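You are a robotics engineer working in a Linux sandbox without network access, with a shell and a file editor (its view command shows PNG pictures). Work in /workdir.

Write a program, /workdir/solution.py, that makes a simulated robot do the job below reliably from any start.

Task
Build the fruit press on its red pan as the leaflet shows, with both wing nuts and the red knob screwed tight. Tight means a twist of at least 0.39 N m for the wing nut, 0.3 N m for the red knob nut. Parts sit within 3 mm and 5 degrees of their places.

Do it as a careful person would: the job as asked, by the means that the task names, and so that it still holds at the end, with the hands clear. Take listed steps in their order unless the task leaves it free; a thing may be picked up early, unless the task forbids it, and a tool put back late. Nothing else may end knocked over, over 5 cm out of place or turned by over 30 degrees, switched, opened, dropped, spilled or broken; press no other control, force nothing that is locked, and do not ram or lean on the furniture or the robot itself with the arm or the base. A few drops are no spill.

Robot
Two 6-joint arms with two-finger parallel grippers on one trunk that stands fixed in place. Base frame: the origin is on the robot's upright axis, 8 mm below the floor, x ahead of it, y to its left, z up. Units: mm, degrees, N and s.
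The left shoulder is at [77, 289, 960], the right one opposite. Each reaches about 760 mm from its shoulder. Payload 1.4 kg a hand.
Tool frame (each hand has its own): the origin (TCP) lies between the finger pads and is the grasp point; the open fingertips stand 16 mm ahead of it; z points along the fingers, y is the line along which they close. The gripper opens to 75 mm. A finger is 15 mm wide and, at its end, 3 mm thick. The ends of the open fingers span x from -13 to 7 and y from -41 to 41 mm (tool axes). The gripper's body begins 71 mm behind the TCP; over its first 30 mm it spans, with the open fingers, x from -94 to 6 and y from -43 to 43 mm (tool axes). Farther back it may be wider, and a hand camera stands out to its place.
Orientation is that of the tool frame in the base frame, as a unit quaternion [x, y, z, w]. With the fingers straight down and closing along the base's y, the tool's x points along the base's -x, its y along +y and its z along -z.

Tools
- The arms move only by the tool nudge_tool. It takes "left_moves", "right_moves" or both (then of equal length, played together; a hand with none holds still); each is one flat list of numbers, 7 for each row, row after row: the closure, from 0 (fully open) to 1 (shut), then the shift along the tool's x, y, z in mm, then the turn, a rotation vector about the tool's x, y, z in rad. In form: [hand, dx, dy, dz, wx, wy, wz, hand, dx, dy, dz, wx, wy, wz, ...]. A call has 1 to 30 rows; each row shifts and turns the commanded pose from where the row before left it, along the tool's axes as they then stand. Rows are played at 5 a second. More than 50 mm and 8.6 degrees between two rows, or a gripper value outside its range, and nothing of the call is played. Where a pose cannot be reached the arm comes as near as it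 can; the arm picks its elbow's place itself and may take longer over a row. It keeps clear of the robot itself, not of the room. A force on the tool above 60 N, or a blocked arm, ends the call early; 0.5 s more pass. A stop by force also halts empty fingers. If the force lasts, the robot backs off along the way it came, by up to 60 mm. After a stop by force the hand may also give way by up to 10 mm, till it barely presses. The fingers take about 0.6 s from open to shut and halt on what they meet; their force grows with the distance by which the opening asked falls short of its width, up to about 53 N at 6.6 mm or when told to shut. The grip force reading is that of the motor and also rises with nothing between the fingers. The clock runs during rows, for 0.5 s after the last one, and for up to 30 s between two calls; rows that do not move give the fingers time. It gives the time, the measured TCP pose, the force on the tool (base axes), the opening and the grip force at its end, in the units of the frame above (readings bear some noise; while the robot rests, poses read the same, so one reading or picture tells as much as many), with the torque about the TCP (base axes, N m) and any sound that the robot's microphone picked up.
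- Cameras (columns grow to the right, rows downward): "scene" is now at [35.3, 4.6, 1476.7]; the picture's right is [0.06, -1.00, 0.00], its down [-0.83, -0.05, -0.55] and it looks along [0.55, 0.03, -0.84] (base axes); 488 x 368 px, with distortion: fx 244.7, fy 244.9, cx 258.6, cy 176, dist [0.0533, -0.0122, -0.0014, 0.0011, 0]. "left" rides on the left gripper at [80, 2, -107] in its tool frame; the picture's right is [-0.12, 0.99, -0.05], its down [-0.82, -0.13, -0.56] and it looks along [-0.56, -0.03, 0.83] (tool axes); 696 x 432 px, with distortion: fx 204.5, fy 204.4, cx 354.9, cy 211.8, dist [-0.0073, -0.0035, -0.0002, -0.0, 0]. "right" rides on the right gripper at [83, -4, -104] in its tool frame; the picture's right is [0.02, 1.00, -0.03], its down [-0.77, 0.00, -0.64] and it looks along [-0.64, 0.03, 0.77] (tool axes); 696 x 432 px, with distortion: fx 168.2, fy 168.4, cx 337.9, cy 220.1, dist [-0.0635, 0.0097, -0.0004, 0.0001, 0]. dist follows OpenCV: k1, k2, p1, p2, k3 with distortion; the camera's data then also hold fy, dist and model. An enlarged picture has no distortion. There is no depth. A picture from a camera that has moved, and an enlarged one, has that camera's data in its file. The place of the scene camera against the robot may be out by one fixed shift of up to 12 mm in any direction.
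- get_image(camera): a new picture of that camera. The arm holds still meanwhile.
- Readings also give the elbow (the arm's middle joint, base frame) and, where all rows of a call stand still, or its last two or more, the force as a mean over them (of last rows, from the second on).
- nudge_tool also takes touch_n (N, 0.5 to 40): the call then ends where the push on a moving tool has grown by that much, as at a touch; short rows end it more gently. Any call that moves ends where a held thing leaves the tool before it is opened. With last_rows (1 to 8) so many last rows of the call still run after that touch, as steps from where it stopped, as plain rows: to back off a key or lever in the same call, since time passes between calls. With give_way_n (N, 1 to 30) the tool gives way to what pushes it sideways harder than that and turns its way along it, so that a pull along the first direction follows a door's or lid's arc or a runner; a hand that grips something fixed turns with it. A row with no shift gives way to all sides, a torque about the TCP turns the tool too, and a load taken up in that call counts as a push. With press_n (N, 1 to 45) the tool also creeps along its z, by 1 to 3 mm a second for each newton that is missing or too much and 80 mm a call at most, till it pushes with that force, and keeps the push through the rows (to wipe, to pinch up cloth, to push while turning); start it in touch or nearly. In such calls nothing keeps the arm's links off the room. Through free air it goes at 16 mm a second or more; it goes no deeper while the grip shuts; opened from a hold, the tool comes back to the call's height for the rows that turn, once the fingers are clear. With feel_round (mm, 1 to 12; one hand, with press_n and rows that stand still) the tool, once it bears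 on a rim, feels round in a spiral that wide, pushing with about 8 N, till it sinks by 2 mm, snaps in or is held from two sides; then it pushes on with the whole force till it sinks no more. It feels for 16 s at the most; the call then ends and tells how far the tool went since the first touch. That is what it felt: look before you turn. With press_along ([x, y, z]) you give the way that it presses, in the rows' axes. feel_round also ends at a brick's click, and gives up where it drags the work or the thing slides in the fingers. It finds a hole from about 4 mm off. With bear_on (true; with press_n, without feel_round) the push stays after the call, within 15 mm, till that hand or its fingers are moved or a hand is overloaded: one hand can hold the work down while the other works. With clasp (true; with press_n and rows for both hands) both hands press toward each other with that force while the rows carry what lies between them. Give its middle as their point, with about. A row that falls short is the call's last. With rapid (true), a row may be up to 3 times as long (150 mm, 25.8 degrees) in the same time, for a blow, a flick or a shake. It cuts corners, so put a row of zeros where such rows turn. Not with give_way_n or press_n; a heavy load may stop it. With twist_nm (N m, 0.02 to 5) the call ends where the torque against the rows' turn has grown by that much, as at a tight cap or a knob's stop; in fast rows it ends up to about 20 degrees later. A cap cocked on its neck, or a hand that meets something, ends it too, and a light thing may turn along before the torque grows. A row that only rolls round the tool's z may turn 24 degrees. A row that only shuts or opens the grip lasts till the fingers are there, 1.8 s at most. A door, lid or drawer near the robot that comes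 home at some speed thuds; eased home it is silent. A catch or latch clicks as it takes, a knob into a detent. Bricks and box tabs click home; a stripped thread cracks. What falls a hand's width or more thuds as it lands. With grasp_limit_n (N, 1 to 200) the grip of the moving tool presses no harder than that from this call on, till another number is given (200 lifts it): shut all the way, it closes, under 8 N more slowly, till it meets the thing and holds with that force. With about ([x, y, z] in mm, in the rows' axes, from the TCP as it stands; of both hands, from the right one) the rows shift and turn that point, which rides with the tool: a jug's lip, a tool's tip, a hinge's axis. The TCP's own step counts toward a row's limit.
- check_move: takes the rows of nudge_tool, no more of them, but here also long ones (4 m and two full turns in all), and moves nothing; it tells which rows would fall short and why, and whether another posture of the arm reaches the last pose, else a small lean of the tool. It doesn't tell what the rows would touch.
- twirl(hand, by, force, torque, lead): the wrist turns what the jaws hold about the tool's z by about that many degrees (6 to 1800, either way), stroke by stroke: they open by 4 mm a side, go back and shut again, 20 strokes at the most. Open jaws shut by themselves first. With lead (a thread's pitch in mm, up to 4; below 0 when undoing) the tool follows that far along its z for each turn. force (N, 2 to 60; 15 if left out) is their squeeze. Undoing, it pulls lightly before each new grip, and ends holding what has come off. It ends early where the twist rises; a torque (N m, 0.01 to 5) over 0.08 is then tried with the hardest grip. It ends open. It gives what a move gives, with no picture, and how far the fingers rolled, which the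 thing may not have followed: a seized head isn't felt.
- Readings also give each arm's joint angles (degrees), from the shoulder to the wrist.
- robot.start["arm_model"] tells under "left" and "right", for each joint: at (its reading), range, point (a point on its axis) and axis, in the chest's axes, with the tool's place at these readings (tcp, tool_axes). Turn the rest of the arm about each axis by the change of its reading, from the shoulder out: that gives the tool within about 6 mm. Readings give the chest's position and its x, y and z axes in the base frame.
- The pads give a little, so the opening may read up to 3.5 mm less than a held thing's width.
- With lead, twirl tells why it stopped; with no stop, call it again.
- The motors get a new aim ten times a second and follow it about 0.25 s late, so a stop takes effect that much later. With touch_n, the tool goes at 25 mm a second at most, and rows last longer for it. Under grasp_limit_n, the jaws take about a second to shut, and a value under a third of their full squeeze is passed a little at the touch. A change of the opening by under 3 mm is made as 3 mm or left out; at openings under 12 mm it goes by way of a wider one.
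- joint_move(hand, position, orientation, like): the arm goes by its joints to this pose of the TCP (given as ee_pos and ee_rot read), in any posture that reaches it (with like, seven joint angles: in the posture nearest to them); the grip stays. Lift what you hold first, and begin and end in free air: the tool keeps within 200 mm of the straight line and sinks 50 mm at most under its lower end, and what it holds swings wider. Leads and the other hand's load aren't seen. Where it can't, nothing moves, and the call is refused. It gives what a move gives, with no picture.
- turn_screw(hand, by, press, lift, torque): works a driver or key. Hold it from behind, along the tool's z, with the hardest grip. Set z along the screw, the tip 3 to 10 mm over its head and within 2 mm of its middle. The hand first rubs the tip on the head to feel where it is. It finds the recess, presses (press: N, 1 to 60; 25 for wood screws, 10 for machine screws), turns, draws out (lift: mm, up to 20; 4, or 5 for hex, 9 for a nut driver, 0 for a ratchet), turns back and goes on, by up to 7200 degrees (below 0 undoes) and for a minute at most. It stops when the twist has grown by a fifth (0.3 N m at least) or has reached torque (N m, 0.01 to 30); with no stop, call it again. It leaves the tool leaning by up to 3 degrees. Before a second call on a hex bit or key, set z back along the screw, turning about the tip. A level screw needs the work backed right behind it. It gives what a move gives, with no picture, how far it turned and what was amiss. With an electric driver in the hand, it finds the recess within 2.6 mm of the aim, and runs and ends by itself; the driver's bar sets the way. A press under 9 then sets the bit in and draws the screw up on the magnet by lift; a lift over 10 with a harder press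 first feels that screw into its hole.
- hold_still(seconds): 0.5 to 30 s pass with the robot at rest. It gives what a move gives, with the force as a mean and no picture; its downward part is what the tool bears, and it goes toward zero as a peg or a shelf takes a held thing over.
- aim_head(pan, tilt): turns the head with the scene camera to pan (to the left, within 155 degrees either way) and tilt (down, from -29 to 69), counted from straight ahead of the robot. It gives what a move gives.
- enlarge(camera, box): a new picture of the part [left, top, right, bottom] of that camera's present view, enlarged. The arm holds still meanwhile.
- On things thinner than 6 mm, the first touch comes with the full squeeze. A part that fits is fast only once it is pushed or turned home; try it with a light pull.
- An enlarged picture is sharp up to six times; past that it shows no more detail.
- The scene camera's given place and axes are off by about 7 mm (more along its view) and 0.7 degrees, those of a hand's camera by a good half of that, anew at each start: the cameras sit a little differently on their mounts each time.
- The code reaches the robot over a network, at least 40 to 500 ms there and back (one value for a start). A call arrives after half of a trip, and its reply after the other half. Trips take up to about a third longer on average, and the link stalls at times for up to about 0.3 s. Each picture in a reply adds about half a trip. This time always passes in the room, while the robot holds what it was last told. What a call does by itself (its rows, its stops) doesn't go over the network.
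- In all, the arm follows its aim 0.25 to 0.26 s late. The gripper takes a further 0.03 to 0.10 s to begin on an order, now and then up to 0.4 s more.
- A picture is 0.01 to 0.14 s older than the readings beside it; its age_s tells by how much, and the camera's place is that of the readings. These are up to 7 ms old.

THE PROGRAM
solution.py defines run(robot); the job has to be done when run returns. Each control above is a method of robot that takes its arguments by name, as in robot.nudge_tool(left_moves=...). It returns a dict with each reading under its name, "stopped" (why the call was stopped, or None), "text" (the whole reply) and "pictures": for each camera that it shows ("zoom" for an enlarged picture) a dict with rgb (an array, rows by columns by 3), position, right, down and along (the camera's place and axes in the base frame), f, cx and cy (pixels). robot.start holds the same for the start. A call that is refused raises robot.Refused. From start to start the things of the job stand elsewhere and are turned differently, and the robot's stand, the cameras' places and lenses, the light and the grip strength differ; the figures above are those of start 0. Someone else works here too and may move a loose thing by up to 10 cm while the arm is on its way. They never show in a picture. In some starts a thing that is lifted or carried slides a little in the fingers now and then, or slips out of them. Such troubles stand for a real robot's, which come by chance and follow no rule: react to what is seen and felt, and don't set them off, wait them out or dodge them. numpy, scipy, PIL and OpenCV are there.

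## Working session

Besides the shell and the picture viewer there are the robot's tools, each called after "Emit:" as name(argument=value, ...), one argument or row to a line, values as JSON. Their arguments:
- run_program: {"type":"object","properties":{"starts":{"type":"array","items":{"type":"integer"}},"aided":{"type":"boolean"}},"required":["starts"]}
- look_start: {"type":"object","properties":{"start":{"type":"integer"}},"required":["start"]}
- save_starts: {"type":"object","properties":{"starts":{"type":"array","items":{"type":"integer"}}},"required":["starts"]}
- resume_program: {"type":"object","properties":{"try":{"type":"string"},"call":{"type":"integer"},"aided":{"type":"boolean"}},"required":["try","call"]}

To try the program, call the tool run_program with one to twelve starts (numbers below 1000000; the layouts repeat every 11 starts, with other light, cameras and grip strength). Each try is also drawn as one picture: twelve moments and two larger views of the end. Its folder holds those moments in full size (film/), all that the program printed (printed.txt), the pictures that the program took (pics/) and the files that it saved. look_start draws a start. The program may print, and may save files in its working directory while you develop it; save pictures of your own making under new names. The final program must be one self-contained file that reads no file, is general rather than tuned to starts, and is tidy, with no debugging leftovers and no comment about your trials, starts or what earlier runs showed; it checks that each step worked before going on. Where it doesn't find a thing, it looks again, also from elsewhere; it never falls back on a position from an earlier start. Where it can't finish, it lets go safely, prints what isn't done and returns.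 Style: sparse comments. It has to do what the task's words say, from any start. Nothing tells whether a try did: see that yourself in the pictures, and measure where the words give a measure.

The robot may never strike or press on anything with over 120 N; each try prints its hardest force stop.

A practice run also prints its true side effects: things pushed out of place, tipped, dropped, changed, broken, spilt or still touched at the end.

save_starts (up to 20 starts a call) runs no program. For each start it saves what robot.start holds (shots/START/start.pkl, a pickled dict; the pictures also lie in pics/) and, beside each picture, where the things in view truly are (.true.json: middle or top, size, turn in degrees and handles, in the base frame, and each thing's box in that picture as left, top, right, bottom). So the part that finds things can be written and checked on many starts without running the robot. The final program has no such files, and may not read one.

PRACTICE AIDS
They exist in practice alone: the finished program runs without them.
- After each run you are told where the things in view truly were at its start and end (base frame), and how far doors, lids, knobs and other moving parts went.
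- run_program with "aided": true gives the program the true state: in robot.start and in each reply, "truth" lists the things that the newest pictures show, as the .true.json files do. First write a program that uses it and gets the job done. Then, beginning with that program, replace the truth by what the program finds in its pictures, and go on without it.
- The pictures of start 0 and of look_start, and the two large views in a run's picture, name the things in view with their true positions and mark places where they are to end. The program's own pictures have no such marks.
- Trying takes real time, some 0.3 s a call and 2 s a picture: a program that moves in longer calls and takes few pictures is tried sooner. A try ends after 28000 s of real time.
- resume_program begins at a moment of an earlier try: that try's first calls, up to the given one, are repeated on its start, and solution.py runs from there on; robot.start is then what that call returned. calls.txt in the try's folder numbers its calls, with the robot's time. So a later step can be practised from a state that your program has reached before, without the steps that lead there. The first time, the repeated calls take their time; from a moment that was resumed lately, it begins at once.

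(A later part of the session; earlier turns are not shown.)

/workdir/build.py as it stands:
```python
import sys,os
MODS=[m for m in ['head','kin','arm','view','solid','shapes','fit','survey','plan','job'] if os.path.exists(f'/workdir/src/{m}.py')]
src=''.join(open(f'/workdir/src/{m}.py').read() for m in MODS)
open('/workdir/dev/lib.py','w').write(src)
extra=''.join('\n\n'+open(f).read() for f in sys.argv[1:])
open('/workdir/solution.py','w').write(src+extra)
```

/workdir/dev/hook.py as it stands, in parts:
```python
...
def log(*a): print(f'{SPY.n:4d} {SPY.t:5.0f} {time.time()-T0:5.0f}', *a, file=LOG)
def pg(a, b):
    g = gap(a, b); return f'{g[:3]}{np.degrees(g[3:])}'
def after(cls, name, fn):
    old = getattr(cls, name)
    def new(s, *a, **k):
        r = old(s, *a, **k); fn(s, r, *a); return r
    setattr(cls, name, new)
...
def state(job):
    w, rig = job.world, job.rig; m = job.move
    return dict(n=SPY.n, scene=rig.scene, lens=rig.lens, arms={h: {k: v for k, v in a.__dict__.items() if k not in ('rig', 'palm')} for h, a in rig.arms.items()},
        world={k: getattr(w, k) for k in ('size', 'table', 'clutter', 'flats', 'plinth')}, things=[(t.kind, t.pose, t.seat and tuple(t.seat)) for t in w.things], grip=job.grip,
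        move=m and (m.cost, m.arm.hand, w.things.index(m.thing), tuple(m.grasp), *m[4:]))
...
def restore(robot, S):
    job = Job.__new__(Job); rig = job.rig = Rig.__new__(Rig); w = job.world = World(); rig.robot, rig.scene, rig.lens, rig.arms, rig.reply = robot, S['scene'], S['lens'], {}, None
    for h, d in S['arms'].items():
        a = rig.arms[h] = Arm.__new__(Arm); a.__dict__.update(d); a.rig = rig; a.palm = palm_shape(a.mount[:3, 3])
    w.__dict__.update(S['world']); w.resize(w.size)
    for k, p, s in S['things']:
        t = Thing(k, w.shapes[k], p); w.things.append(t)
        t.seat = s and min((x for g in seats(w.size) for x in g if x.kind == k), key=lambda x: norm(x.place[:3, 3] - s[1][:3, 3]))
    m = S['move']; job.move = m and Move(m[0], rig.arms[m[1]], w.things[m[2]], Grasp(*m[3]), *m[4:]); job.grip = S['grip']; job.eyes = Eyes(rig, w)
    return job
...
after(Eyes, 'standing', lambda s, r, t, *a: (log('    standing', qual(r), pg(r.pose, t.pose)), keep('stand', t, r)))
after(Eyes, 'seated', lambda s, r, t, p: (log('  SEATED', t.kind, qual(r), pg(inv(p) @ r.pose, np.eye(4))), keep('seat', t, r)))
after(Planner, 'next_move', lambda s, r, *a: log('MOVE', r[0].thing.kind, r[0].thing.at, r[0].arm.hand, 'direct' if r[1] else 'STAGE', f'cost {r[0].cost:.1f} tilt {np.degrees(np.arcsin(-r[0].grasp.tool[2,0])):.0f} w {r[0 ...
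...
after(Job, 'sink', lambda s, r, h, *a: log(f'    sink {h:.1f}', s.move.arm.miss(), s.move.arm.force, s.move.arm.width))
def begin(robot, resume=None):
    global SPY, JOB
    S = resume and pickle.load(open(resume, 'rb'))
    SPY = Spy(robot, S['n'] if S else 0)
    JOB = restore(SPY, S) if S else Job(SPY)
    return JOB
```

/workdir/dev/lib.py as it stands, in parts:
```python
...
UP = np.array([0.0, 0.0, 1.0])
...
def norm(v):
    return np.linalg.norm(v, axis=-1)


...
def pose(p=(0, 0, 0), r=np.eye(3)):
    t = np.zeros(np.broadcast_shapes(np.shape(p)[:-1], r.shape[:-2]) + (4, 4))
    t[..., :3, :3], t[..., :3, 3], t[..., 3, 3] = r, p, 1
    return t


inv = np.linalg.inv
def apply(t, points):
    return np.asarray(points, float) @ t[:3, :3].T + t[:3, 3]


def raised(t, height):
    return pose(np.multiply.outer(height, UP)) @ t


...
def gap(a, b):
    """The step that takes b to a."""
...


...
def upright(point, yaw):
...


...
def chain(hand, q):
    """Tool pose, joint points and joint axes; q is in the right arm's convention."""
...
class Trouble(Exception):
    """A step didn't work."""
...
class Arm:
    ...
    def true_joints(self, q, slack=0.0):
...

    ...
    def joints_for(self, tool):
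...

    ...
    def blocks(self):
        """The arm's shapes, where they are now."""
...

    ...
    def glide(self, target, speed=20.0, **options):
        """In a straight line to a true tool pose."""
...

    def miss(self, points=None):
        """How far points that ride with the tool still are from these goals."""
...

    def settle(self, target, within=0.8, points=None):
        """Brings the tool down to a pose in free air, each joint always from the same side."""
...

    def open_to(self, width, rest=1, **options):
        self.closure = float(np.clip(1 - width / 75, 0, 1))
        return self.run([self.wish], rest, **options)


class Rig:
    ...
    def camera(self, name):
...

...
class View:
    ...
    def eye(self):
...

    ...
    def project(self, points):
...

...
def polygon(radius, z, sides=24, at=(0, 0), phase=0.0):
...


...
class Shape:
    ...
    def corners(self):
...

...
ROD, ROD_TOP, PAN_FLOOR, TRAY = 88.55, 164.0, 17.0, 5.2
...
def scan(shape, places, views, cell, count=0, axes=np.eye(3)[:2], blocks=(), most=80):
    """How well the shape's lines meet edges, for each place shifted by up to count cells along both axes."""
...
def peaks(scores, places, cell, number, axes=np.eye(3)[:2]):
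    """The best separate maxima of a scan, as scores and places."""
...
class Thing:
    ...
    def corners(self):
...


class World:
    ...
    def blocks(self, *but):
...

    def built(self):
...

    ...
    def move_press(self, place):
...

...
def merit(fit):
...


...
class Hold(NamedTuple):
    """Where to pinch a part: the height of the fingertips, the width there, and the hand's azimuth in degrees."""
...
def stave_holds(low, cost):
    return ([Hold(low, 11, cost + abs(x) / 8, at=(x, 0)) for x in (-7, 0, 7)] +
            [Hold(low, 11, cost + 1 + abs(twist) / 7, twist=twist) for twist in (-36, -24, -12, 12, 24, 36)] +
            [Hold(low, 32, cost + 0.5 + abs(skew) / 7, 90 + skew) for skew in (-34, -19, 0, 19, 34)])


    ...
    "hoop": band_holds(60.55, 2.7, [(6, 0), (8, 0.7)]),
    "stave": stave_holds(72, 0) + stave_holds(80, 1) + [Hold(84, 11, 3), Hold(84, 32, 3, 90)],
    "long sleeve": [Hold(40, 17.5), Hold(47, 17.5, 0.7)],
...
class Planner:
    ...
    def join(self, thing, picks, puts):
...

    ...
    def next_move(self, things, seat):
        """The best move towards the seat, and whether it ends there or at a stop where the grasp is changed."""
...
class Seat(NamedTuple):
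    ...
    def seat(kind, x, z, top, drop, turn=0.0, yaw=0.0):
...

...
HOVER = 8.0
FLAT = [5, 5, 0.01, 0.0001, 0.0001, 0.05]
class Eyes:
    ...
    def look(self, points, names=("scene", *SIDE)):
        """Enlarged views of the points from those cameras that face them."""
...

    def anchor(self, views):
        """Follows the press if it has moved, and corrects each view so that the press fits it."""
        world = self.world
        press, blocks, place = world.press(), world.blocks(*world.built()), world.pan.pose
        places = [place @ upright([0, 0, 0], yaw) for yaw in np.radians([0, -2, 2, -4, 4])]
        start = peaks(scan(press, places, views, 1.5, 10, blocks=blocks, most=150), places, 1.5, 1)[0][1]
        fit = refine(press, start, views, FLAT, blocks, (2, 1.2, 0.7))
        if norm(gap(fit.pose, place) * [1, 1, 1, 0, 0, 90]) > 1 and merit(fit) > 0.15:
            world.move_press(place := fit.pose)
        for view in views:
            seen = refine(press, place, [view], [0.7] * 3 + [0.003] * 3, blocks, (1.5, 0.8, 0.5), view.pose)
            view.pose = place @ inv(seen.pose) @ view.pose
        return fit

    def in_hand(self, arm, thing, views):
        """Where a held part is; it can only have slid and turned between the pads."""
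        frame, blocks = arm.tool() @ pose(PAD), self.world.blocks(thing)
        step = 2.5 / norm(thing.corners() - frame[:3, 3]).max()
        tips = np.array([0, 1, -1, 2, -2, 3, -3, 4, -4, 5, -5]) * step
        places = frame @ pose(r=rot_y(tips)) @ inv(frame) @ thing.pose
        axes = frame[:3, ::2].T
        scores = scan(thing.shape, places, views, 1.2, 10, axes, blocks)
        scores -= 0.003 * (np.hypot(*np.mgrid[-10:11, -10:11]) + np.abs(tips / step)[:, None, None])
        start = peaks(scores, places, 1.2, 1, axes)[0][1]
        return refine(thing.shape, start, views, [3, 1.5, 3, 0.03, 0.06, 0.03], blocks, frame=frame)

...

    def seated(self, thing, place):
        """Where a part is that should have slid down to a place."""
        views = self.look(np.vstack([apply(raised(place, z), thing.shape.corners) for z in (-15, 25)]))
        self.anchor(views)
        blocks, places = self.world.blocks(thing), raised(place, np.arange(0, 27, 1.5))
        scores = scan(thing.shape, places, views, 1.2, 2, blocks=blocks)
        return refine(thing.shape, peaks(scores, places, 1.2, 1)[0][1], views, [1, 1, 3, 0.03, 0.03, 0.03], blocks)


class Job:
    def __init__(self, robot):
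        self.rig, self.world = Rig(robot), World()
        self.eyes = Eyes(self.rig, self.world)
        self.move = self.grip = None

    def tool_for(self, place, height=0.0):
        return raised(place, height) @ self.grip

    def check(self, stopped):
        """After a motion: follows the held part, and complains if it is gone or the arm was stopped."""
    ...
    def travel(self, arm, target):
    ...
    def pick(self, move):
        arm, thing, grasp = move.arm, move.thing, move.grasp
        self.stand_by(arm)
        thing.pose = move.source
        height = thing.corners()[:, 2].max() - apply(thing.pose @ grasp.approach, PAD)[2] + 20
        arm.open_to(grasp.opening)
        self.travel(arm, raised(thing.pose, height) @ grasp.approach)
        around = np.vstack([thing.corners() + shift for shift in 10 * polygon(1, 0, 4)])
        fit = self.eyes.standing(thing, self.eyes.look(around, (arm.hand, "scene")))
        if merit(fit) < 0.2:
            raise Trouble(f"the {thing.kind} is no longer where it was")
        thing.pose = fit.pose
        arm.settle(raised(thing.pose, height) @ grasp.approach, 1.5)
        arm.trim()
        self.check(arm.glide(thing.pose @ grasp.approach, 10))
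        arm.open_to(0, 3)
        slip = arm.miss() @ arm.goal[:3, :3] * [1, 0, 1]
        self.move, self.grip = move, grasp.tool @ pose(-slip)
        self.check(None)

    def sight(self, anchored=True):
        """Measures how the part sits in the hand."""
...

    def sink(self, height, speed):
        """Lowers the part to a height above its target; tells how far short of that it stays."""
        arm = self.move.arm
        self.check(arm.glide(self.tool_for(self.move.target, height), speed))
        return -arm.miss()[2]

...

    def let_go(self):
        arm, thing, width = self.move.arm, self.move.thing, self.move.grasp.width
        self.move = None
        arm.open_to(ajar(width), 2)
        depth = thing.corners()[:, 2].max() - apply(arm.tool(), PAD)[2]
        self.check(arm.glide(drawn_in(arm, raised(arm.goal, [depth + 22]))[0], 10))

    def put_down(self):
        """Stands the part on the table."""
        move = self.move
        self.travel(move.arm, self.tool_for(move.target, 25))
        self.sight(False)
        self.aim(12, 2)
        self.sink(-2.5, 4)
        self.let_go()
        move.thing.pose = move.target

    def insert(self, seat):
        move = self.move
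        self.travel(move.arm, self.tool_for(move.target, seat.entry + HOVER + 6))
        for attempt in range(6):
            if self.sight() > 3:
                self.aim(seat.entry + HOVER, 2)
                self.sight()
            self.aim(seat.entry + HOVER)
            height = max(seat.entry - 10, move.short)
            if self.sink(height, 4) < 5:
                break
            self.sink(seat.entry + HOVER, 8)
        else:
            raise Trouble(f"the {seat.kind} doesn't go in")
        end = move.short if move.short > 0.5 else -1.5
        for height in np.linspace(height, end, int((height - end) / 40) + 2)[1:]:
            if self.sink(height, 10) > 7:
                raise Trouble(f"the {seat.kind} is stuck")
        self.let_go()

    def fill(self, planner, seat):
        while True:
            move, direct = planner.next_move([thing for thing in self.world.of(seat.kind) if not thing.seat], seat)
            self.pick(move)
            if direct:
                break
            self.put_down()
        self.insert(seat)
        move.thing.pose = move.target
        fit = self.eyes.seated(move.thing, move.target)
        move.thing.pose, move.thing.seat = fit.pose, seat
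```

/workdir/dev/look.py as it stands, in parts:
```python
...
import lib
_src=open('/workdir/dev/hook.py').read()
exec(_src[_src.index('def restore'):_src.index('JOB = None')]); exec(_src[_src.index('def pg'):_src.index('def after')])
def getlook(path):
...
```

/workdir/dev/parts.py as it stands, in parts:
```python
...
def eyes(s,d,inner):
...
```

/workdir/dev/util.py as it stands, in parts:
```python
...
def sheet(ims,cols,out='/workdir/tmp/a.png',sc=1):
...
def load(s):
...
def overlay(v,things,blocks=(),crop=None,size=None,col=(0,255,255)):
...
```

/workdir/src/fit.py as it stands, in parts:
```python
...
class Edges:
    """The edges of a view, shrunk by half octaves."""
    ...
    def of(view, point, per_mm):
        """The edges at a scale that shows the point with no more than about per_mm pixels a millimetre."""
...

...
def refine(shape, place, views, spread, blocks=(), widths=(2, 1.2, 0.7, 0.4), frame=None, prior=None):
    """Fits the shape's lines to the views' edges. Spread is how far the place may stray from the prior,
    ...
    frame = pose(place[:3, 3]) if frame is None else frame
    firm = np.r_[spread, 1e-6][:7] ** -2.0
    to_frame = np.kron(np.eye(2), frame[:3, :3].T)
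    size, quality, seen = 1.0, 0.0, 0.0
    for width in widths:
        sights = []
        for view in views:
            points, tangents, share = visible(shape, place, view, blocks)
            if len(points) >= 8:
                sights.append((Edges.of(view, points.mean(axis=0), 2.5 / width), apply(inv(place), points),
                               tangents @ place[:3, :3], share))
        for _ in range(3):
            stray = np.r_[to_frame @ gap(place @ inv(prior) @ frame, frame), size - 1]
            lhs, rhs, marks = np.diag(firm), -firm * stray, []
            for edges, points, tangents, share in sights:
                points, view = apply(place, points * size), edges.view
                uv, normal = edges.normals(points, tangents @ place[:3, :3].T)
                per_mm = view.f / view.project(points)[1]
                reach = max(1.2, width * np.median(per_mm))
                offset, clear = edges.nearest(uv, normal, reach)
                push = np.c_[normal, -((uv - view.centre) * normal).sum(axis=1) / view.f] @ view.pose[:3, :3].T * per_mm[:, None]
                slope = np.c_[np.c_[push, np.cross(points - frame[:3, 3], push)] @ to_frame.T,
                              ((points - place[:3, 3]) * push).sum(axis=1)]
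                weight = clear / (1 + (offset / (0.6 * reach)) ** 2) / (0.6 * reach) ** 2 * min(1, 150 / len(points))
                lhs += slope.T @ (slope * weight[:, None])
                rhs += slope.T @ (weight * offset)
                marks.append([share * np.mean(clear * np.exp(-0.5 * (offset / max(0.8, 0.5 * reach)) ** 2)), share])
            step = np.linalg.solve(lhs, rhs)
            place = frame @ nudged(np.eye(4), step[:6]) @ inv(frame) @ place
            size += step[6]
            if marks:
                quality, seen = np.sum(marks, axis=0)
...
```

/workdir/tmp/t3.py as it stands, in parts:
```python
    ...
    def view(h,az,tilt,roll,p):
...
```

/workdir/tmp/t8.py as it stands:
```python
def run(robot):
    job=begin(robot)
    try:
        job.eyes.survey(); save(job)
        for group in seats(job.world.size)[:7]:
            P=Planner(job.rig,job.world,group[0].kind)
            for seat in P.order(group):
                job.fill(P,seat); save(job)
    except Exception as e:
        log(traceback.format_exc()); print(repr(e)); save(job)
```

```bash
cd /workdir
python3 - <<'EOF'
import re
def sub(f,a,b):
    s=open(f).read(); assert s.count(a)==1,(f,a,s.count(a)); open(f,'w').write(s.replace(a,b))
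sub('src/fit.py','''            if len(points) >= 8:
                sights.append((Edges.of(view, points.mean(axis=0), 2.5 / width), apply(inv(place), points),
                               tangents @ place[:3, :3], share))
''','''            depth = view.project(points)[1]
            bands = np.log(depth.max(initial=1) / depth) // 0.5
            for band in np.unique(bands) if len(points) >= 8 else ():
                some = bands == band
                sights.append((Edges.of(view, points[some].mean(axis=0), 2.5 / width), apply(inv(place), points[some]),
                               tangents[some] @ place[:3, :3], share * some.mean(), min(1, 150 / len(points))))
''')
sub('src/fit.py','for edges, points, tangents, share in sights:','for edges, points, tangents, share, worth in sights:')
sub('src/fit.py','''weight = clear / (1 + (offset / (0.6 * reach)) ** 2) / (0.6 * reach) ** 2 * min(1, 150 / len(points))''','''weight = worth * clear / (offset ** 2 + (0.6 * reach) ** 2)''')
EOF
cat > dev/ed.py <<'EOF'
def sub(f,a,b):
    f=f if '/' in f else f'/workdir/src/{f}.py'
    s=open(f).read(); assert s.count(a)==1,(f,a,s.count(a)); open(f,'w').write(s.replace(a,b))
def cut(f,a,b,new):
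    """replace from marker a up to (not including) marker b"""
    f=f if '/' in f else f'/workdir/src/{f}.py'
    s=open(f).read(); assert s.count(a)==1,(f,a,s.count(a)); i=s.index(a); j=s.index(b,i+1) if b else len(s); open(f,'w').write(s[:i]+new+s[j:])
EOF
python3 build.py; cat > tmp/a.py <<'EOF'
import sys,glob; sys.path.insert(0,'/workdir/dev')
from look import *
ims=[]
for run,first in ('014_start0',56),('014_start2',60):
  pan=pickle.load(open(f'runs/{run}/state{first}.pkl','rb'))['things'][0][1]
  for p in sorted(glob.glob(f'runs/{run}/look*_[hs][ae][na]*.pkl'),key=lambda p:int(p.split('look')[1].split('_')[0]))[:7]:
    D,job,views,t,fit=getlook(p); w=job.world; w.move_press(pan)
    for x in w.things:
        if x.seat: x.pose=pan@x.seat.place
    press=w.press(); blocks=w.blocks(*w.built()); out=[]
    for v in views: v.pose=job.rig.camera(v.name)
    f=refine(press,pan,views,FLAT,blocks,(2,1.2,0.7)); out.append(pg(f.pose,pan))
    for v in views:
        f=refine(press,pan,[v],[0.8]*3+[0.004]*3,blocks,(2.5,1.5,0.8,0.5),v.pose,pan)
        T=pan@inv(f.pose)@v.pose; at=t.at
        out.append(f'{v.name[0]} q{f.quality:.2f} {apply(T@inv(v.pose),at)-at}'); v.pose=T
        if ('look75' in p or 'look98' in p): ims.append(overlay(v,w.blocks(t),v.blocks,size=500))
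    print(p[-16:],' | '.join(out))
sheet(ims,3)
EOF
python3 tmp/a.py
```

```text
/look69_hand.pkl [0.1 0.3 0. ][0.  0.  0.1] | s q0.82 [ 1.   0.2 -2.2] | l q0.82 [ 0.4 -0.5 -1.3] | r q0.67 [ 0.3 -0.  -0.5]
/look75_hand.pkl [-0.1 -0.2  0. ][ 0. -0.  0.] | s q0.83 [ 1.1  0.2 -2.4] | l q0.70 [ 0.7  2.2 -1.5] | r q0.73 [ 0.2  0.1 -0.4]
/look84_hand.pkl [-0.4 -0.4  0. ][ 0.  0. -0.] | s q0.83 [ 0.9  0.1 -2.4] | l q0.69 [ 0.1  0.6 -1. ] | r q0.74 [ 0.2  0.1 -0.4]
/look98_seat.pkl [-0.2 -0.4  0. ][ 0.  -0.   0.2] | s q0.69 [-1.   0.6 -0.6] | l q0.64 [ 0.2  0.4 -1.6] | r q0.62 [-0.3  1.  -0.1]
look110_hand.pkl [ 1.  -0.2  0. ][ 0.  -0.  -0.5] | s q0.81 [-0.6  0.4 -0.8] | l q0.70 [ 0.5  1.  -1.5] | r q0.69 [-0.   0.8 -0.8]
look114_hand.pkl [ 0.9 -0.6  0. ][-0.  -0.  -0.5] | s q0.82 [-0.1  0.6 -1.2] | l q0.71 [ 0.3  0.6 -1.4] | r q0.69 [-0.   0.9 -0.9]
look123_seat.pkl [ 0.7 -0.5  0. ][-0.  -0.  -0.4] | s q0.80 [-0.1  0.6 -1.1] | l q0.66 [-0.1  0.6 -1.7] | r q0.69 [-0.1  0.9 -0.9]
/look74_hand.pkl [-0.7 -0.5 -0. ][ 0.   0.  -0.1] | s q0.80 [ 1.   0.8 -1.5] | l q0.71 [0.8 0.3 0.1] | r q0.64 [ 0.6  1.2 -1.3]
/look88_seat.pkl [ 0.5 -0.3  0. ][ 0.  -0.   0.4] | s q0.70 [-0.1 -0.2  0.6] | l q0.62 [-0.6  0.8 -0.2] | r q0.67 [-0.8  1.  -0.5]
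look100_hand.pkl [ 0.2 -0.8  0. ][-0.  -0.  -0.1] | s q0.78 [ 0.7  0.8 -1.1] | l q0.65 [ 0.4  0.4 -0.5] | r q0.80 [-0.5  0.8 -1.6]
look108_seat.pkl [ 0.2 -0.8  0. ][-0.  -0.   0.1] | s q0.78 [ 0.7  0.7 -1.2] | l q0.64 [ 0.5  0.4 -0.7] | r q0.76 [-0.5  0.3 -1.5]
look119_hand.pkl [ 0.  -0.8  0. ][ 0. -0.  0.] | s q0.82 [ 0.4  0.8 -0.7] | l q0.63 [ 0.4  0.4 -0.4] | r q0.70 [-0.5  0.6 -0.9]
look130_seat.pkl [-0.  -0.8  0. ][ 0. -0.  0.] | s q0.81 [ 0.2  0.7 -0.5] | l q0.60 [ 0.3  0.6 -0.3] | r q0.68 [-0.5  0.7 -1. ]
look142_hand.pkl [-0.1 -0.7  0. ][ 0.  -0.  -0.1] | s q0.78 [ 0.8  0.5 -1.1] | l q0.59 [ 0.8 -0.3 -0.5] | r q0.71 [-0.7  2.8 -0.6]
```

View /workdir/tmp/a.png

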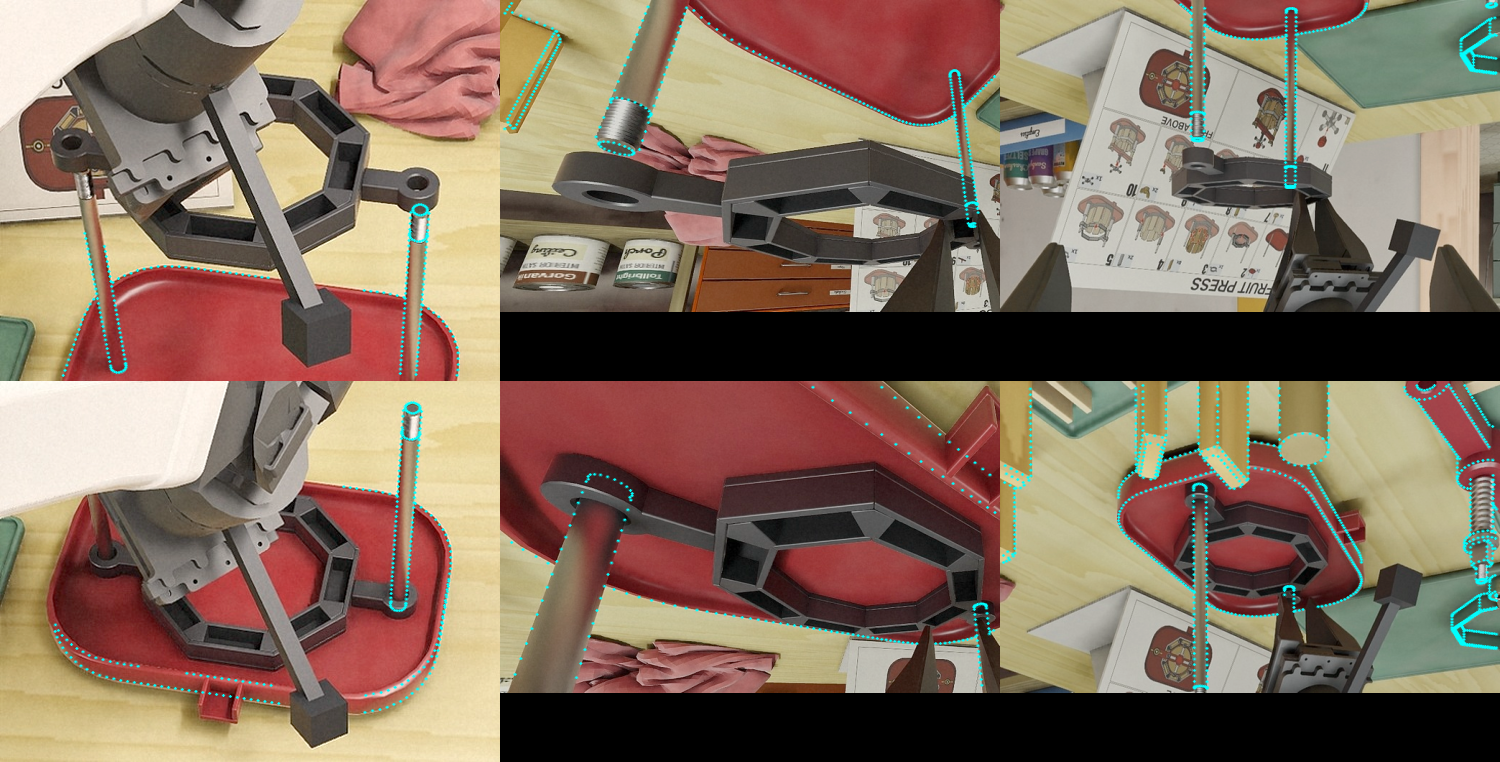

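```bash
cd /workdir && cat > tmp/e.py <<'EOF'
import sys; sys.path.insert(0,'/workdir/dev')
from ed import *
sub('plan','''            [Hold(low, 11, cost + 1 + abs(twist) / 7, twist=twist) for twist in (-36, -24, -12, 12, 24, 36)] +
            [Hold(low, 32, cost + 0.5 + abs(skew) / 7, 90 + skew) for skew in (-34, -19, 0, 19, 34)])''','''            [Hold(low, 11, cost + 1 + abs(twist) / 7, twist=twist) for twist in (-36, -24, -12, 12, 24, 36)] +
            [Hold(low, 31.6, cost + 0.5, 90)])''')
sub('plan','Hold(84, 32, 3, 90)','Hold(84, 31.6, 3, 90)')
sub('arm','''CREEP =''','''STIFFNESS = np.array([75, 75, 75, 10, 10, 10])
CREEP =''')
sub('arm','''    def open_to(''','''    def lead(self, point, force, torque=(0, 0, 0)):
        """By how much the joints must be told to go on to exert a force at a point, and a torque."""
        _, points, axes = chain(self.hand, self.true_joints(self.q))
        return ((np.cross(point - apply(self.base, points), force) / 1000 + torque) * axes).sum(axis=1) / STIFFNESS

    def shake(self, point, force):
        """Where the tool is held up above its goal, bears straight down on a point and rocks."""
        resting = self.joints_for(raised(self.goal, -self.miss(point)[2]))
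        pushes = [0 * UP, -UP / 3, -2 * UP / 3, *np.tile(polygon(0.22, -1, 6), (2, 1)), -2 * UP / 3, -UP / 3]
        return self.run([resting + self.lead(point, force * push) for push in pushes] + [self.wish])

    def open_to(''')
cut('job','    def anchor(','    def in_hand(','''    def anchor(self, views):
        """Follows the press if it has moved, and corrects each view so that the press fits it."""
        world = self.world
        press, blocks, place = world.press(), world.blocks(*world.built()), world.pan.pose
        places = [place @ upright([0, 0, 0], yaw) for yaw in np.radians([0, -2, 2, -4, 4])]
        start = peaks(scan(press, places, views, 1.5, 10, blocks=blocks, most=150), places, 1.5, 1)[0][1]
        fit = refine(press, start, views, FLAT, blocks, (2, 1.2, 0.7))
        if norm(gap(fit.pose, place) * [1, 1, 1, 0, 0, 90]) > 1.6 and merit(fit) > 0.2:
            world.move_press(place := fit.pose)
        for view in views:
            seen = refine(press, place, [view], [0.8] * 3 + [0.004] * 3, blocks, (2.5, 1.5, 0.8, 0.5), view.pose)
            view.pose = place @ inv(seen.pose) @ view.pose
        return fit

''')
cut('job','    def seated(','class Job','''    def seated(self, thing, spot):
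        """Where a part is that should have slid down to a spot on the press."""
        views = self.look(np.vstack([thing.corners() + z * UP for z in (-15, 25)]))
        self.anchor(views)
        place = self.world.pan.pose @ spot
        blocks, places = self.world.blocks(thing), raised(place, np.arange(0, 27, 1.5))
        scores = scan(thing.shape, places, views, 1.2, 2, blocks=blocks)
        return refine(thing.shape, peaks(scores, places, 1.2, 1)[0][1], views, [1, 1, 3, 0.03, 0.03, 0.03], blocks)


''')
sub('job','''        self.move = self.grip = None

    def tool_for(self, place, height=0.0):
        return raised(place, height) @ self.grip
''','''        self.move = self.grip = self.spot = None

    def target(self, height=0.0):
        return raised(self.world.pan.pose @ self.spot, height)

    def tips(self, height):
        """Where the points of the held part should be that have to find their way in."""
        two = self.move.thing.kind in ("ring", "hoop", "beam")
        return apply(self.target(height), [[-ROD, 0, 0], [ROD, 0, 0]] if two else [[0, 0, 0]])
''')
sub('job','''        self.move, self.grip = move, grasp.tool @ pose(-slip)
''','''        self.move, self.grip, self.spot = move, grasp.tool @ pose(-slip), inv(self.world.pan.pose) @ move.target
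''')
cut('job','    def sink(','    def let_go(','''    def sink(self, height, speed, within):
        """Lowers the part to a height above its target, shaking it if it hangs; tells whether it got there."""
        arm, tips = self.move.arm, self.tips(height)
        self.check(arm.glide(self.target(height) @ self.grip, speed))
        if -arm.miss(tips)[:, 2].min() > within:
            self.check(arm.shake(tips.mean(axis=0), 4))
        return -arm.miss(tips)[:, 2].min() < within

    def aim(self, height, within=0.8):
        """Holds the part over its target."""
        self.move.arm.settle(self.target(height) @ self.grip, within, self.tips(height))

''')
cut('job','    def put_down(',None,'''    def put_down(self):
        """Stands the part on the table."""
        move = self.move
        self.travel(move.arm, self.target(25) @ self.grip)
        self.sight(False)
        self.aim(12, 2)
        self.sink(-2.5, 4, 15)
        self.let_go()
        move.thing.pose = move.target

    def insert(self, seat):
        move = self.move
        self.travel(move.arm, self.target(seat.entry + HOVER + 6) @ self.grip)
        height = max(seat.entry - 10, move.short)
        for probe in np.vstack([np.zeros((2, 3)), polygon(2, 0, 6)[[0, 3, 1, 4, 2, 5]]]):
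            if self.sight() > 4:
                self.aim(seat.entry + HOVER, 2)
                self.sight()
            self.grip = pose(probe) @ self.grip
            self.aim(seat.entry + HOVER)
            if self.sink(height, 4, 5):
                break
            self.sink(seat.entry + HOVER, 8, 15)
        else:
            raise Trouble(f"the {seat.kind} doesn't go in")
        end = move.short if move.short > 0.5 else -1.5
        for height in np.linspace(height, end, int((height - end) / 40) + 2)[1:]:
            if not self.sink(height, 10, 6):
                raise Trouble(f"the {seat.kind} is stuck")
        self.let_go()

    def fill(self, planner, seat):
        while True:
            move, direct = planner.next_move([thing for thing in self.world.of(seat.kind) if not thing.seat], seat)
            self.pick(move)
            if direct:
                break
            self.put_down()
        self.insert(seat)
        move.thing.pose = self.target()
        fit = self.eyes.seated(move.thing, self.spot)
        move.thing.pose, move.thing.seat = fit.pose, seat
''')
H='/workdir/dev/hook.py'
sub(H,"grip=job.grip,","grip=job.grip, spot=job.spot,")
sub(H,"job.grip = S['grip'];","job.grip = S['grip']; job.spot = S.get('spot');")
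sub(H,"pg(inv(p) @ r.pose, np.eye(4))","pg(inv(s.world.pan.pose) @ r.pose, p)")
sub(H,"def begin(","after(Arm, 'shake', lambda s, r, *a: log('    SHAKEN'))\ndef begin(")
EOF
python3 tmp/e.py; python3 build.py dev/hook.py tmp/t8.py; (python3 dev/tplan.py 0 1 2 3 4 5 > tmp/o1.txt &  python3 dev/tplan.py 6 7 8 9 10 > tmp/o2.txt; wait); cat tmp/o1.txt tmp/o2.txt
```

```text
0 38s 991 rin l1 t38|sta l2 t45|sta l9 t45 d6|> r1 t23|sta l6 t38 d2|sta r2 t60|sta r6 t75|sta r2 t45|> r2 t60|sta l1 t23|> r8 t68|sta l1 t23|lon l4 t60|> r0 t0|lon l4 t52 d2|hoo l3 t30 d21|pla l1 t38|sho r3 t45|sho l4 t52|bea l1 t45|nut r4 t45|> l0 t0|nut l3 t30|han l4 t45|kno l1 t45
1 17s 1036 rin r3 t30|sta r2 t52|sta r0 t0|sta r1 t30|sta r0 t0|sta r1 t15|sta r0 t7|sta r0 t15|sta r0 t30|lon r3 t30|lon r3 t30|hoo r3 t15 d22|pla r0 t15|sho r2 t8|sho r1 t23|bea r0 t23|nut l6 t45|> r17 t15|nut r2 t7|han r0 t30|kno r3 t15
2 13s 818 rin r1 t38|sta r1 t23|sta r2 t30|sta r2 t60|sta r2 t60|sta r1 t23|sta r0 t30|sta r3 t45|sta r2 t45|lon r3 t52 d11|lon r3 t45 d28|hoo l3 t38 d21|pla r0 t23|sho r1 t30|sho r1 t23|bea r0 t30|nut r5 t45|nut l3 t30|han r1 t23|kno r0 t30
3 30s 978 rin l1 t30|> r0 t0|sta l1 t30|sta l2 t60|> r0 t15|sta l1 t38|sta r2 t60|> r1 t15|sta l1 t23|sta r7 t75|sta r4 t60|sta r7 t45 d2|lon l4 t60|lon r2 t60|hoo l3 t23 d22|pla l0 t30|sho l2 t45|> r0 t0|sho l1 t23|bea l1 t45|nut l4 t45|nut l2 t38|han l2 t45|kno l1 t38
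4 20s 946 rin r2 t15|sta r2 t60|sta r0 t0|sta r0 t7|sta r0 t15|sta r1 t23|sta r3 t30|sta r1 t38|> r1 t30|sta r1 t15|lon r3 t30|lon l2 t60|hoo l3 t30 d21|pla r0 t23|sho r1 t30|sho r3 t30|bea r0 t30|nut r2 t22|nut r2 t45|han r1 t30|kno r0 t23
5 13s 876 rin r6 t30|sta r1 t0|sta r1 t23|sta r3 t0|sta r1 t30|sta r1 t30|sta r1 t38|sta r4 t38|sta r7 t60 d1|lon l4 t52 d15|lon r3 t30|hoo l3 t45 d22|pla r0 t23|sho r2 t23|sho r2 t23|bea r0 t30|nut r5 t45|nut l2 t38|han r1 t23|kno r0 t30
6 15s 851 rin l5 t45|sta r1 t7|sta r0 t8|sta r1 t38|sta r0 t0|sta r1 t15|sta r0 t30|sta r3 t45|sta r7 t38 d3|lon r4 t45 d31|lon r2 t60|hoo l3 t30 d22|pla r0 t15|sho r1 t23|sho r1 t15|bea r0 t23|nut r4 t8|nut l2 t23|han r0 t23|kno r3 t22
7 38s 1034 rin l1 t38|sta l2 t60|sta l2 t52|sta r2 t52|> r0 t23|sta l1 t45|> r1 t15|sta l1 t23|> r1 t45|sta l1 t38|> r2 t60|sta l1 t38|> r2 t60|sta l1 t23|lon r4 t52 d4|lon l4 t60|hoo l3 t30 d21|pla l0 t30|sho l3 t45|> r0 t0|sho l1 t30|bea l1 t45|nut r4 t45|nut l3 t23|han l1 t38|kno l1 t38Traceback (most recent call last):
  File "/workdir/dev/tplan.py", line 10, in <module>
    try: m,direct=P.next_move([t for t in w.of(kind) if not t.seat],seat)
                  ~~~~~~~~~~~^^^^^^^^^^^^^^^^^^^^^^^^^^^^^^^^^^^^^^^^^^^^
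  File "/workdir/dev/lib.py", line 1523, in next_move
    best = min((self.join(thing, picks[thing], puts) for thing in things), key=lambda move: move.cost)
ValueError: min() iterable argument is empty
```

Emit:
run_program(
  starts=[0,1,2,4],
  aided=true,
)

```text
start 0: the program ran to its end; ended at 795 s after 461 calls; force stops 0; side effects: none; picture: runs/016_start0/film.png
truly, at the start (base frame, mm): press pan middle [570.0, 83.0, 839.0], turned -96.0 degrees; foot ring middle [574.0, 381.0, 762.0], turned -129.0 degrees; oak stave middle [499.0, -147.0, 800.0], turned -137.0 degrees; oak stave middle [573.0, -178.0, 800.0], turned -81.0 degrees; oak stave middle [472.0, -121.0, 800.0], turned 86.0 degrees; oak stave middle [688.0, -291.0, 795.0], turned 127.0 degrees; oak stave middle [663.0, -112.0, 795.0], turned 3.0 degrees; oak stave middle [727.0, -131.0, 795.0], turned -101.0 degrees; oak stave middle [772.0, -175.0, 795.0], turned 62.0 degrees; oak stave middle [678.0, -192.0, 795.0], turned 173.0 degrees; long sleeve middle [522.0, -255.0, 783.0], turned 155.0 degrees; short sleeve middle [468.0, -259.0, 774.0], turned -105.0 degrees; long sleeve middle [487.0, -203.0, 783.0], turned -140.0 degrees; short sleeve middle [477.0, -321.0, 774.0], turned -8.0 degrees; top hoop middle [414.0, 365.0, 762.0], turned -92.0 degrees; press plate middle [408.0, -158.0, 815.0], turned 114.0 degrees
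truly, at the end (base frame, mm): press pan middle [570.0, 83.0, 839.0], turned -96.0 degrees; foot ring middle [579.0, 82.0, 773.0], turned -97.0 degrees; oak stave middle [612.0, 41.0, 815.0], turned -142.0 degrees; oak stave middle [620.0, 115.0, 815.0], turned -53.0 degrees; oak stave middle [631.0, 76.0, 815.0], turned 83.0 degrees; oak stave middle [528.0, 89.0, 815.0], turned 83.0 degrees; oak stave middle [573.0, 31.0, 815.0], turned -7.0 degrees; oak stave middle [547.0, 123.0, 815.0], turned 38.0 degrees; oak stave middle [538.0, 49.0, 815.0], turned -52.0 degrees; oak stave middle [586.0, 134.0, 815.0], turned 172.0 degrees; long sleeve middle [589.0, 169.0, 807.0], turned -109.0 degrees; short sleeve middle [468.0, -259.0, 774.0], turned -105.0 degrees; long sleeve middle [569.0, -7.0, 807.0], turned -77.0 degrees; short sleeve middle [475.0, -327.0, 774.0], turned -12.0 degrees; top hoop middle [579.0, 82.0, 845.0], turned -96.0 degrees; press plate middle [579.0, 81.0, 827.0], turned 163.0 degrees
Trouble('the short sleeve is not in the fingers as it should be')

start 1: the program ran to its end; ended at 763 s after 431 calls; force stops 0; side effects: none; picture: runs/016_start1/film.png
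truly, at the start (base frame, mm): press pan middle [388.0, -153.0, 843.0], turned -96.0 degrees; foot ring middle [273.0, 156.0, 763.0], turned 109.0 degrees; oak stave middle [315.0, -414.0, 802.0], turned 111.0 degrees; oak stave middle [347.0, -454.0, 802.0], turned 88.0 degrees; oak stave middle [375.0, -408.0, 802.0], turned -84.0 degrees; oak stave middle [473.0, -420.0, 797.0], turned 176.0 degrees; oak stave middle [505.0, -385.0, 797.0], turned -22.0 degrees; oak stave middle [489.0, -494.0, 797.0], turned -38.0 degrees; oak stave middle [561.0, -546.0, 797.0], turned 179.0 degrees; oak stave middle [399.0, -572.0, 802.0], turned 88.0 degrees; long sleeve middle [268.0, -537.0, 785.0], turned -71.0 degrees; short sleeve middle [273.0, -384.0, 776.0], turned 15.0 degrees; long sleeve middle [270.0, -469.0, 785.0], turned -151.0 degrees; short sleeve middle [283.0, -568.0, 776.0], turned -139.0 degrees; top hoop middle [433.0, 137.0, 763.0], turned -67.0 degrees; press plate middle [207.0, -411.0, 818.0], turned 163.0 degrees
truly, at the end (base frame, mm): press pan middle [388.0, -153.0, 843.0], turned -96.0 degrees; foot ring middle [397.0, -154.0, 775.0], turned 84.0 degrees; oak stave middle [451.0, -159.0, 819.0], turned -95.0 degrees; oak stave middle [431.0, -196.0, 819.0], turned -140.0 degrees; oak stave middle [355.0, -189.0, 819.0], turned 130.0 degrees; oak stave middle [439.0, -120.0, 819.0], turned 130.0 degrees; oak stave middle [403.0, -100.0, 819.0], turned -6.0 degrees; oak stave middle [343.0, -149.0, 819.0], turned 84.0 degrees; oak stave middle [363.0, -112.0, 819.0], turned -140.0 degrees; oak stave middle [391.0, -208.0, 819.0], turned 174.0 degrees; long sleeve middle [388.0, -246.0, 810.0], turned 139.0 degrees; short sleeve middle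 [387.0, -245.0, 880.0], turned -24.0 degrees; long sleeve middle [405.0, -63.0, 810.0], turned -4.0 degrees; short sleeve middle [407.0, -62.0, 880.0], turned -102.0 degrees; top hoop middle [397.0, -154.0, 850.0], turned -96.0 degrees; press plate middle [396.0, -154.0, 831.0], turned 153.0 degrees

start 2: the program ran to its end; ended at 679 s after 383 calls; force stops 0; side effects: fp short is still touched; picture: runs/016_start2/film.png
truly, at the start (base frame, mm): press pan middle [496.0, -108.0, 824.0], turned -77.0 degrees; foot ring middle [344.0, 139.0, 746.0], turned 85.0 degrees; oak stave middle [543.0, -373.0, 784.0], turned -70.0 degrees; oak stave middle [422.0, -390.0, 784.0], turned 102.0 degrees; oak stave middle [478.0, -370.0, 784.0], turned 29.0 degrees; oak stave middle [500.0, -514.0, 784.0], turned 85.0 degrees; oak stave middle [655.0, -417.0, 779.0], turned 28.0 degrees; oak stave middle [639.0, -356.0, 779.0], turned 123.0 degrees; oak stave middle [644.0, -535.0, 779.0], turned 29.0 degrees; oak stave middle [674.0, -484.0, 779.0], turned 143.0 degrees; long sleeve middle [442.0, -355.0, 768.0], turned -18.0 degrees; short sleeve middle [492.0, -421.0, 758.0], turned 5.0 degrees; long sleeve middle [431.0, -312.0, 768.0], turned 76.0 degrees; short sleeve middle [458.0, -520.0, 758.0], turned 92.0 degrees; top hoop middle [517.0, 145.0, 746.0], turned 74.0 degrees; press plate middle [365.0, -344.0, 800.0], turned -75.0 degrees
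truly, at the end (base frame, mm): press pan middle [496.0, -108.0, 824.0], turned -77.0 degrees; foot ring middle [505.0, -105.0, 758.0], turned 103.0 degrees; oak stave middle [550.0, -133.0, 800.0], turned 58.0 degrees; oak stave middle [556.0, -93.0, 800.0], turned 103.0 degrees; oak stave middle [533.0, -60.0, 800.0], turned -32.0 degrees; oak stave middle [477.0, -150.0, 800.0], turned 148.0 degrees; oak stave middle [453.0, -117.0, 800.0], turned 103.0 degrees; oak stave middle [517.0, -156.0, 800.0], turned -167.0 degrees; oak stave middle [493.0, -54.0, 800.0], turned 13.0 degrees; oak stave middle [460.0, -76.0, 800.0], turned -122.0 degrees; long sleeve middle [525.0, -193.0, 791.0], turned -65.0 degrees; short sleeve middle [492.0, -421.0, 758.0], turned 5.0 degrees; long sleeve middle [484.0, -18.0, 791.0], turned 134.0 degrees; short sleeve middle [525.0, -193.0, 905.0], turned 58.0 degrees; top hoop middle [505.0, -106.0, 830.0], turned 103.0 degrees; press plate middle [506.0, -104.0, 812.0], turned -64.0 degrees
Trouble('the short sleeve is stuck')

start 4: the program ran to its end; ended at 887 s after 454 calls; force stops 0; side effects: none; picture: runs/016_start4/film.png
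truly, at the start (base frame, mm): press pan middle [446.0, -61.0, 841.0], turned -89.0 degrees; foot ring middle [283.0, 207.0, 763.0], turned 96.0 degrees; oak stave middle [444.0, -282.0, 802.0], turned 95.0 degrees; oak stave middle [422.0, -335.0, 802.0], turned 99.0 degrees; oak stave middle [454.0, -396.0, 802.0], turned 95.0 degrees; oak stave middle [578.0, -409.0, 797.0], turned -60.0 degrees; oak stave middle [487.0, -403.0, 802.0], turned 117.0 degrees; oak stave middle [482.0, -326.0, 802.0], turned 80.0 degrees; oak stave middle [567.0, -345.0, 797.0], turned -55.0 degrees; oak stave middle [619.0, -358.0, 797.0], turned -83.0 degrees; long sleeve middle [388.0, -261.0, 785.0], turned 15.0 degrees; short sleeve middle [412.0, -396.0, 776.0], turned 53.0 degrees; long sleeve middle [366.0, -304.0, 785.0], turned 15.0 degrees; short sleeve middle [388.0, -450.0, 776.0], turned -96.0 degrees; top hoop middle [439.0, 200.0, 763.0], turned 94.0 degrees; press plate middle [294.0, -309.0, 817.0], turned 65.0 degrees
truly, at the end (base frame, mm): press pan middle [446.0, -61.0, 841.0], turned -89.0 degrees; foot ring middle [455.0, -61.0, 775.0], turned 91.0 degrees; oak stave middle [402.0, -62.0, 818.0], turned 91.0 degrees; oak stave middle [419.0, -100.0, 818.0], turned -44.0 degrees; oak stave middle [508.0, -61.0, 818.0], turned -89.0 degrees; oak stave middle [417.0, -25.0, 818.0], turned 46.0 degrees; oak stave middle [492.0, -23.0, 818.0], turned 136.0 degrees; oak stave middle [456.0, -114.0, 818.0], turned -179.0 degrees; oak stave middle [454.0, -8.0, 818.0], turned 1.0 degrees; oak stave middle [494.0, -98.0, 818.0], turned 46.0 degrees; long sleeve middle [454.0, 28.0, 809.0], turned 46.0 degrees; short sleeve middle [456.0, -151.0, 878.0],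 turned 154.0 degrees; long sleeve middle [456.0, -151.0, 809.0], turned 19.0 degrees; short sleeve middle [454.0, 29.0, 878.0], turned -78.0 degrees; top hoop middle [454.0, -61.0, 848.0], turned 91.0 degrees; press plate middle [455.0, -60.0, 830.0], turned 55.0 degrees
```

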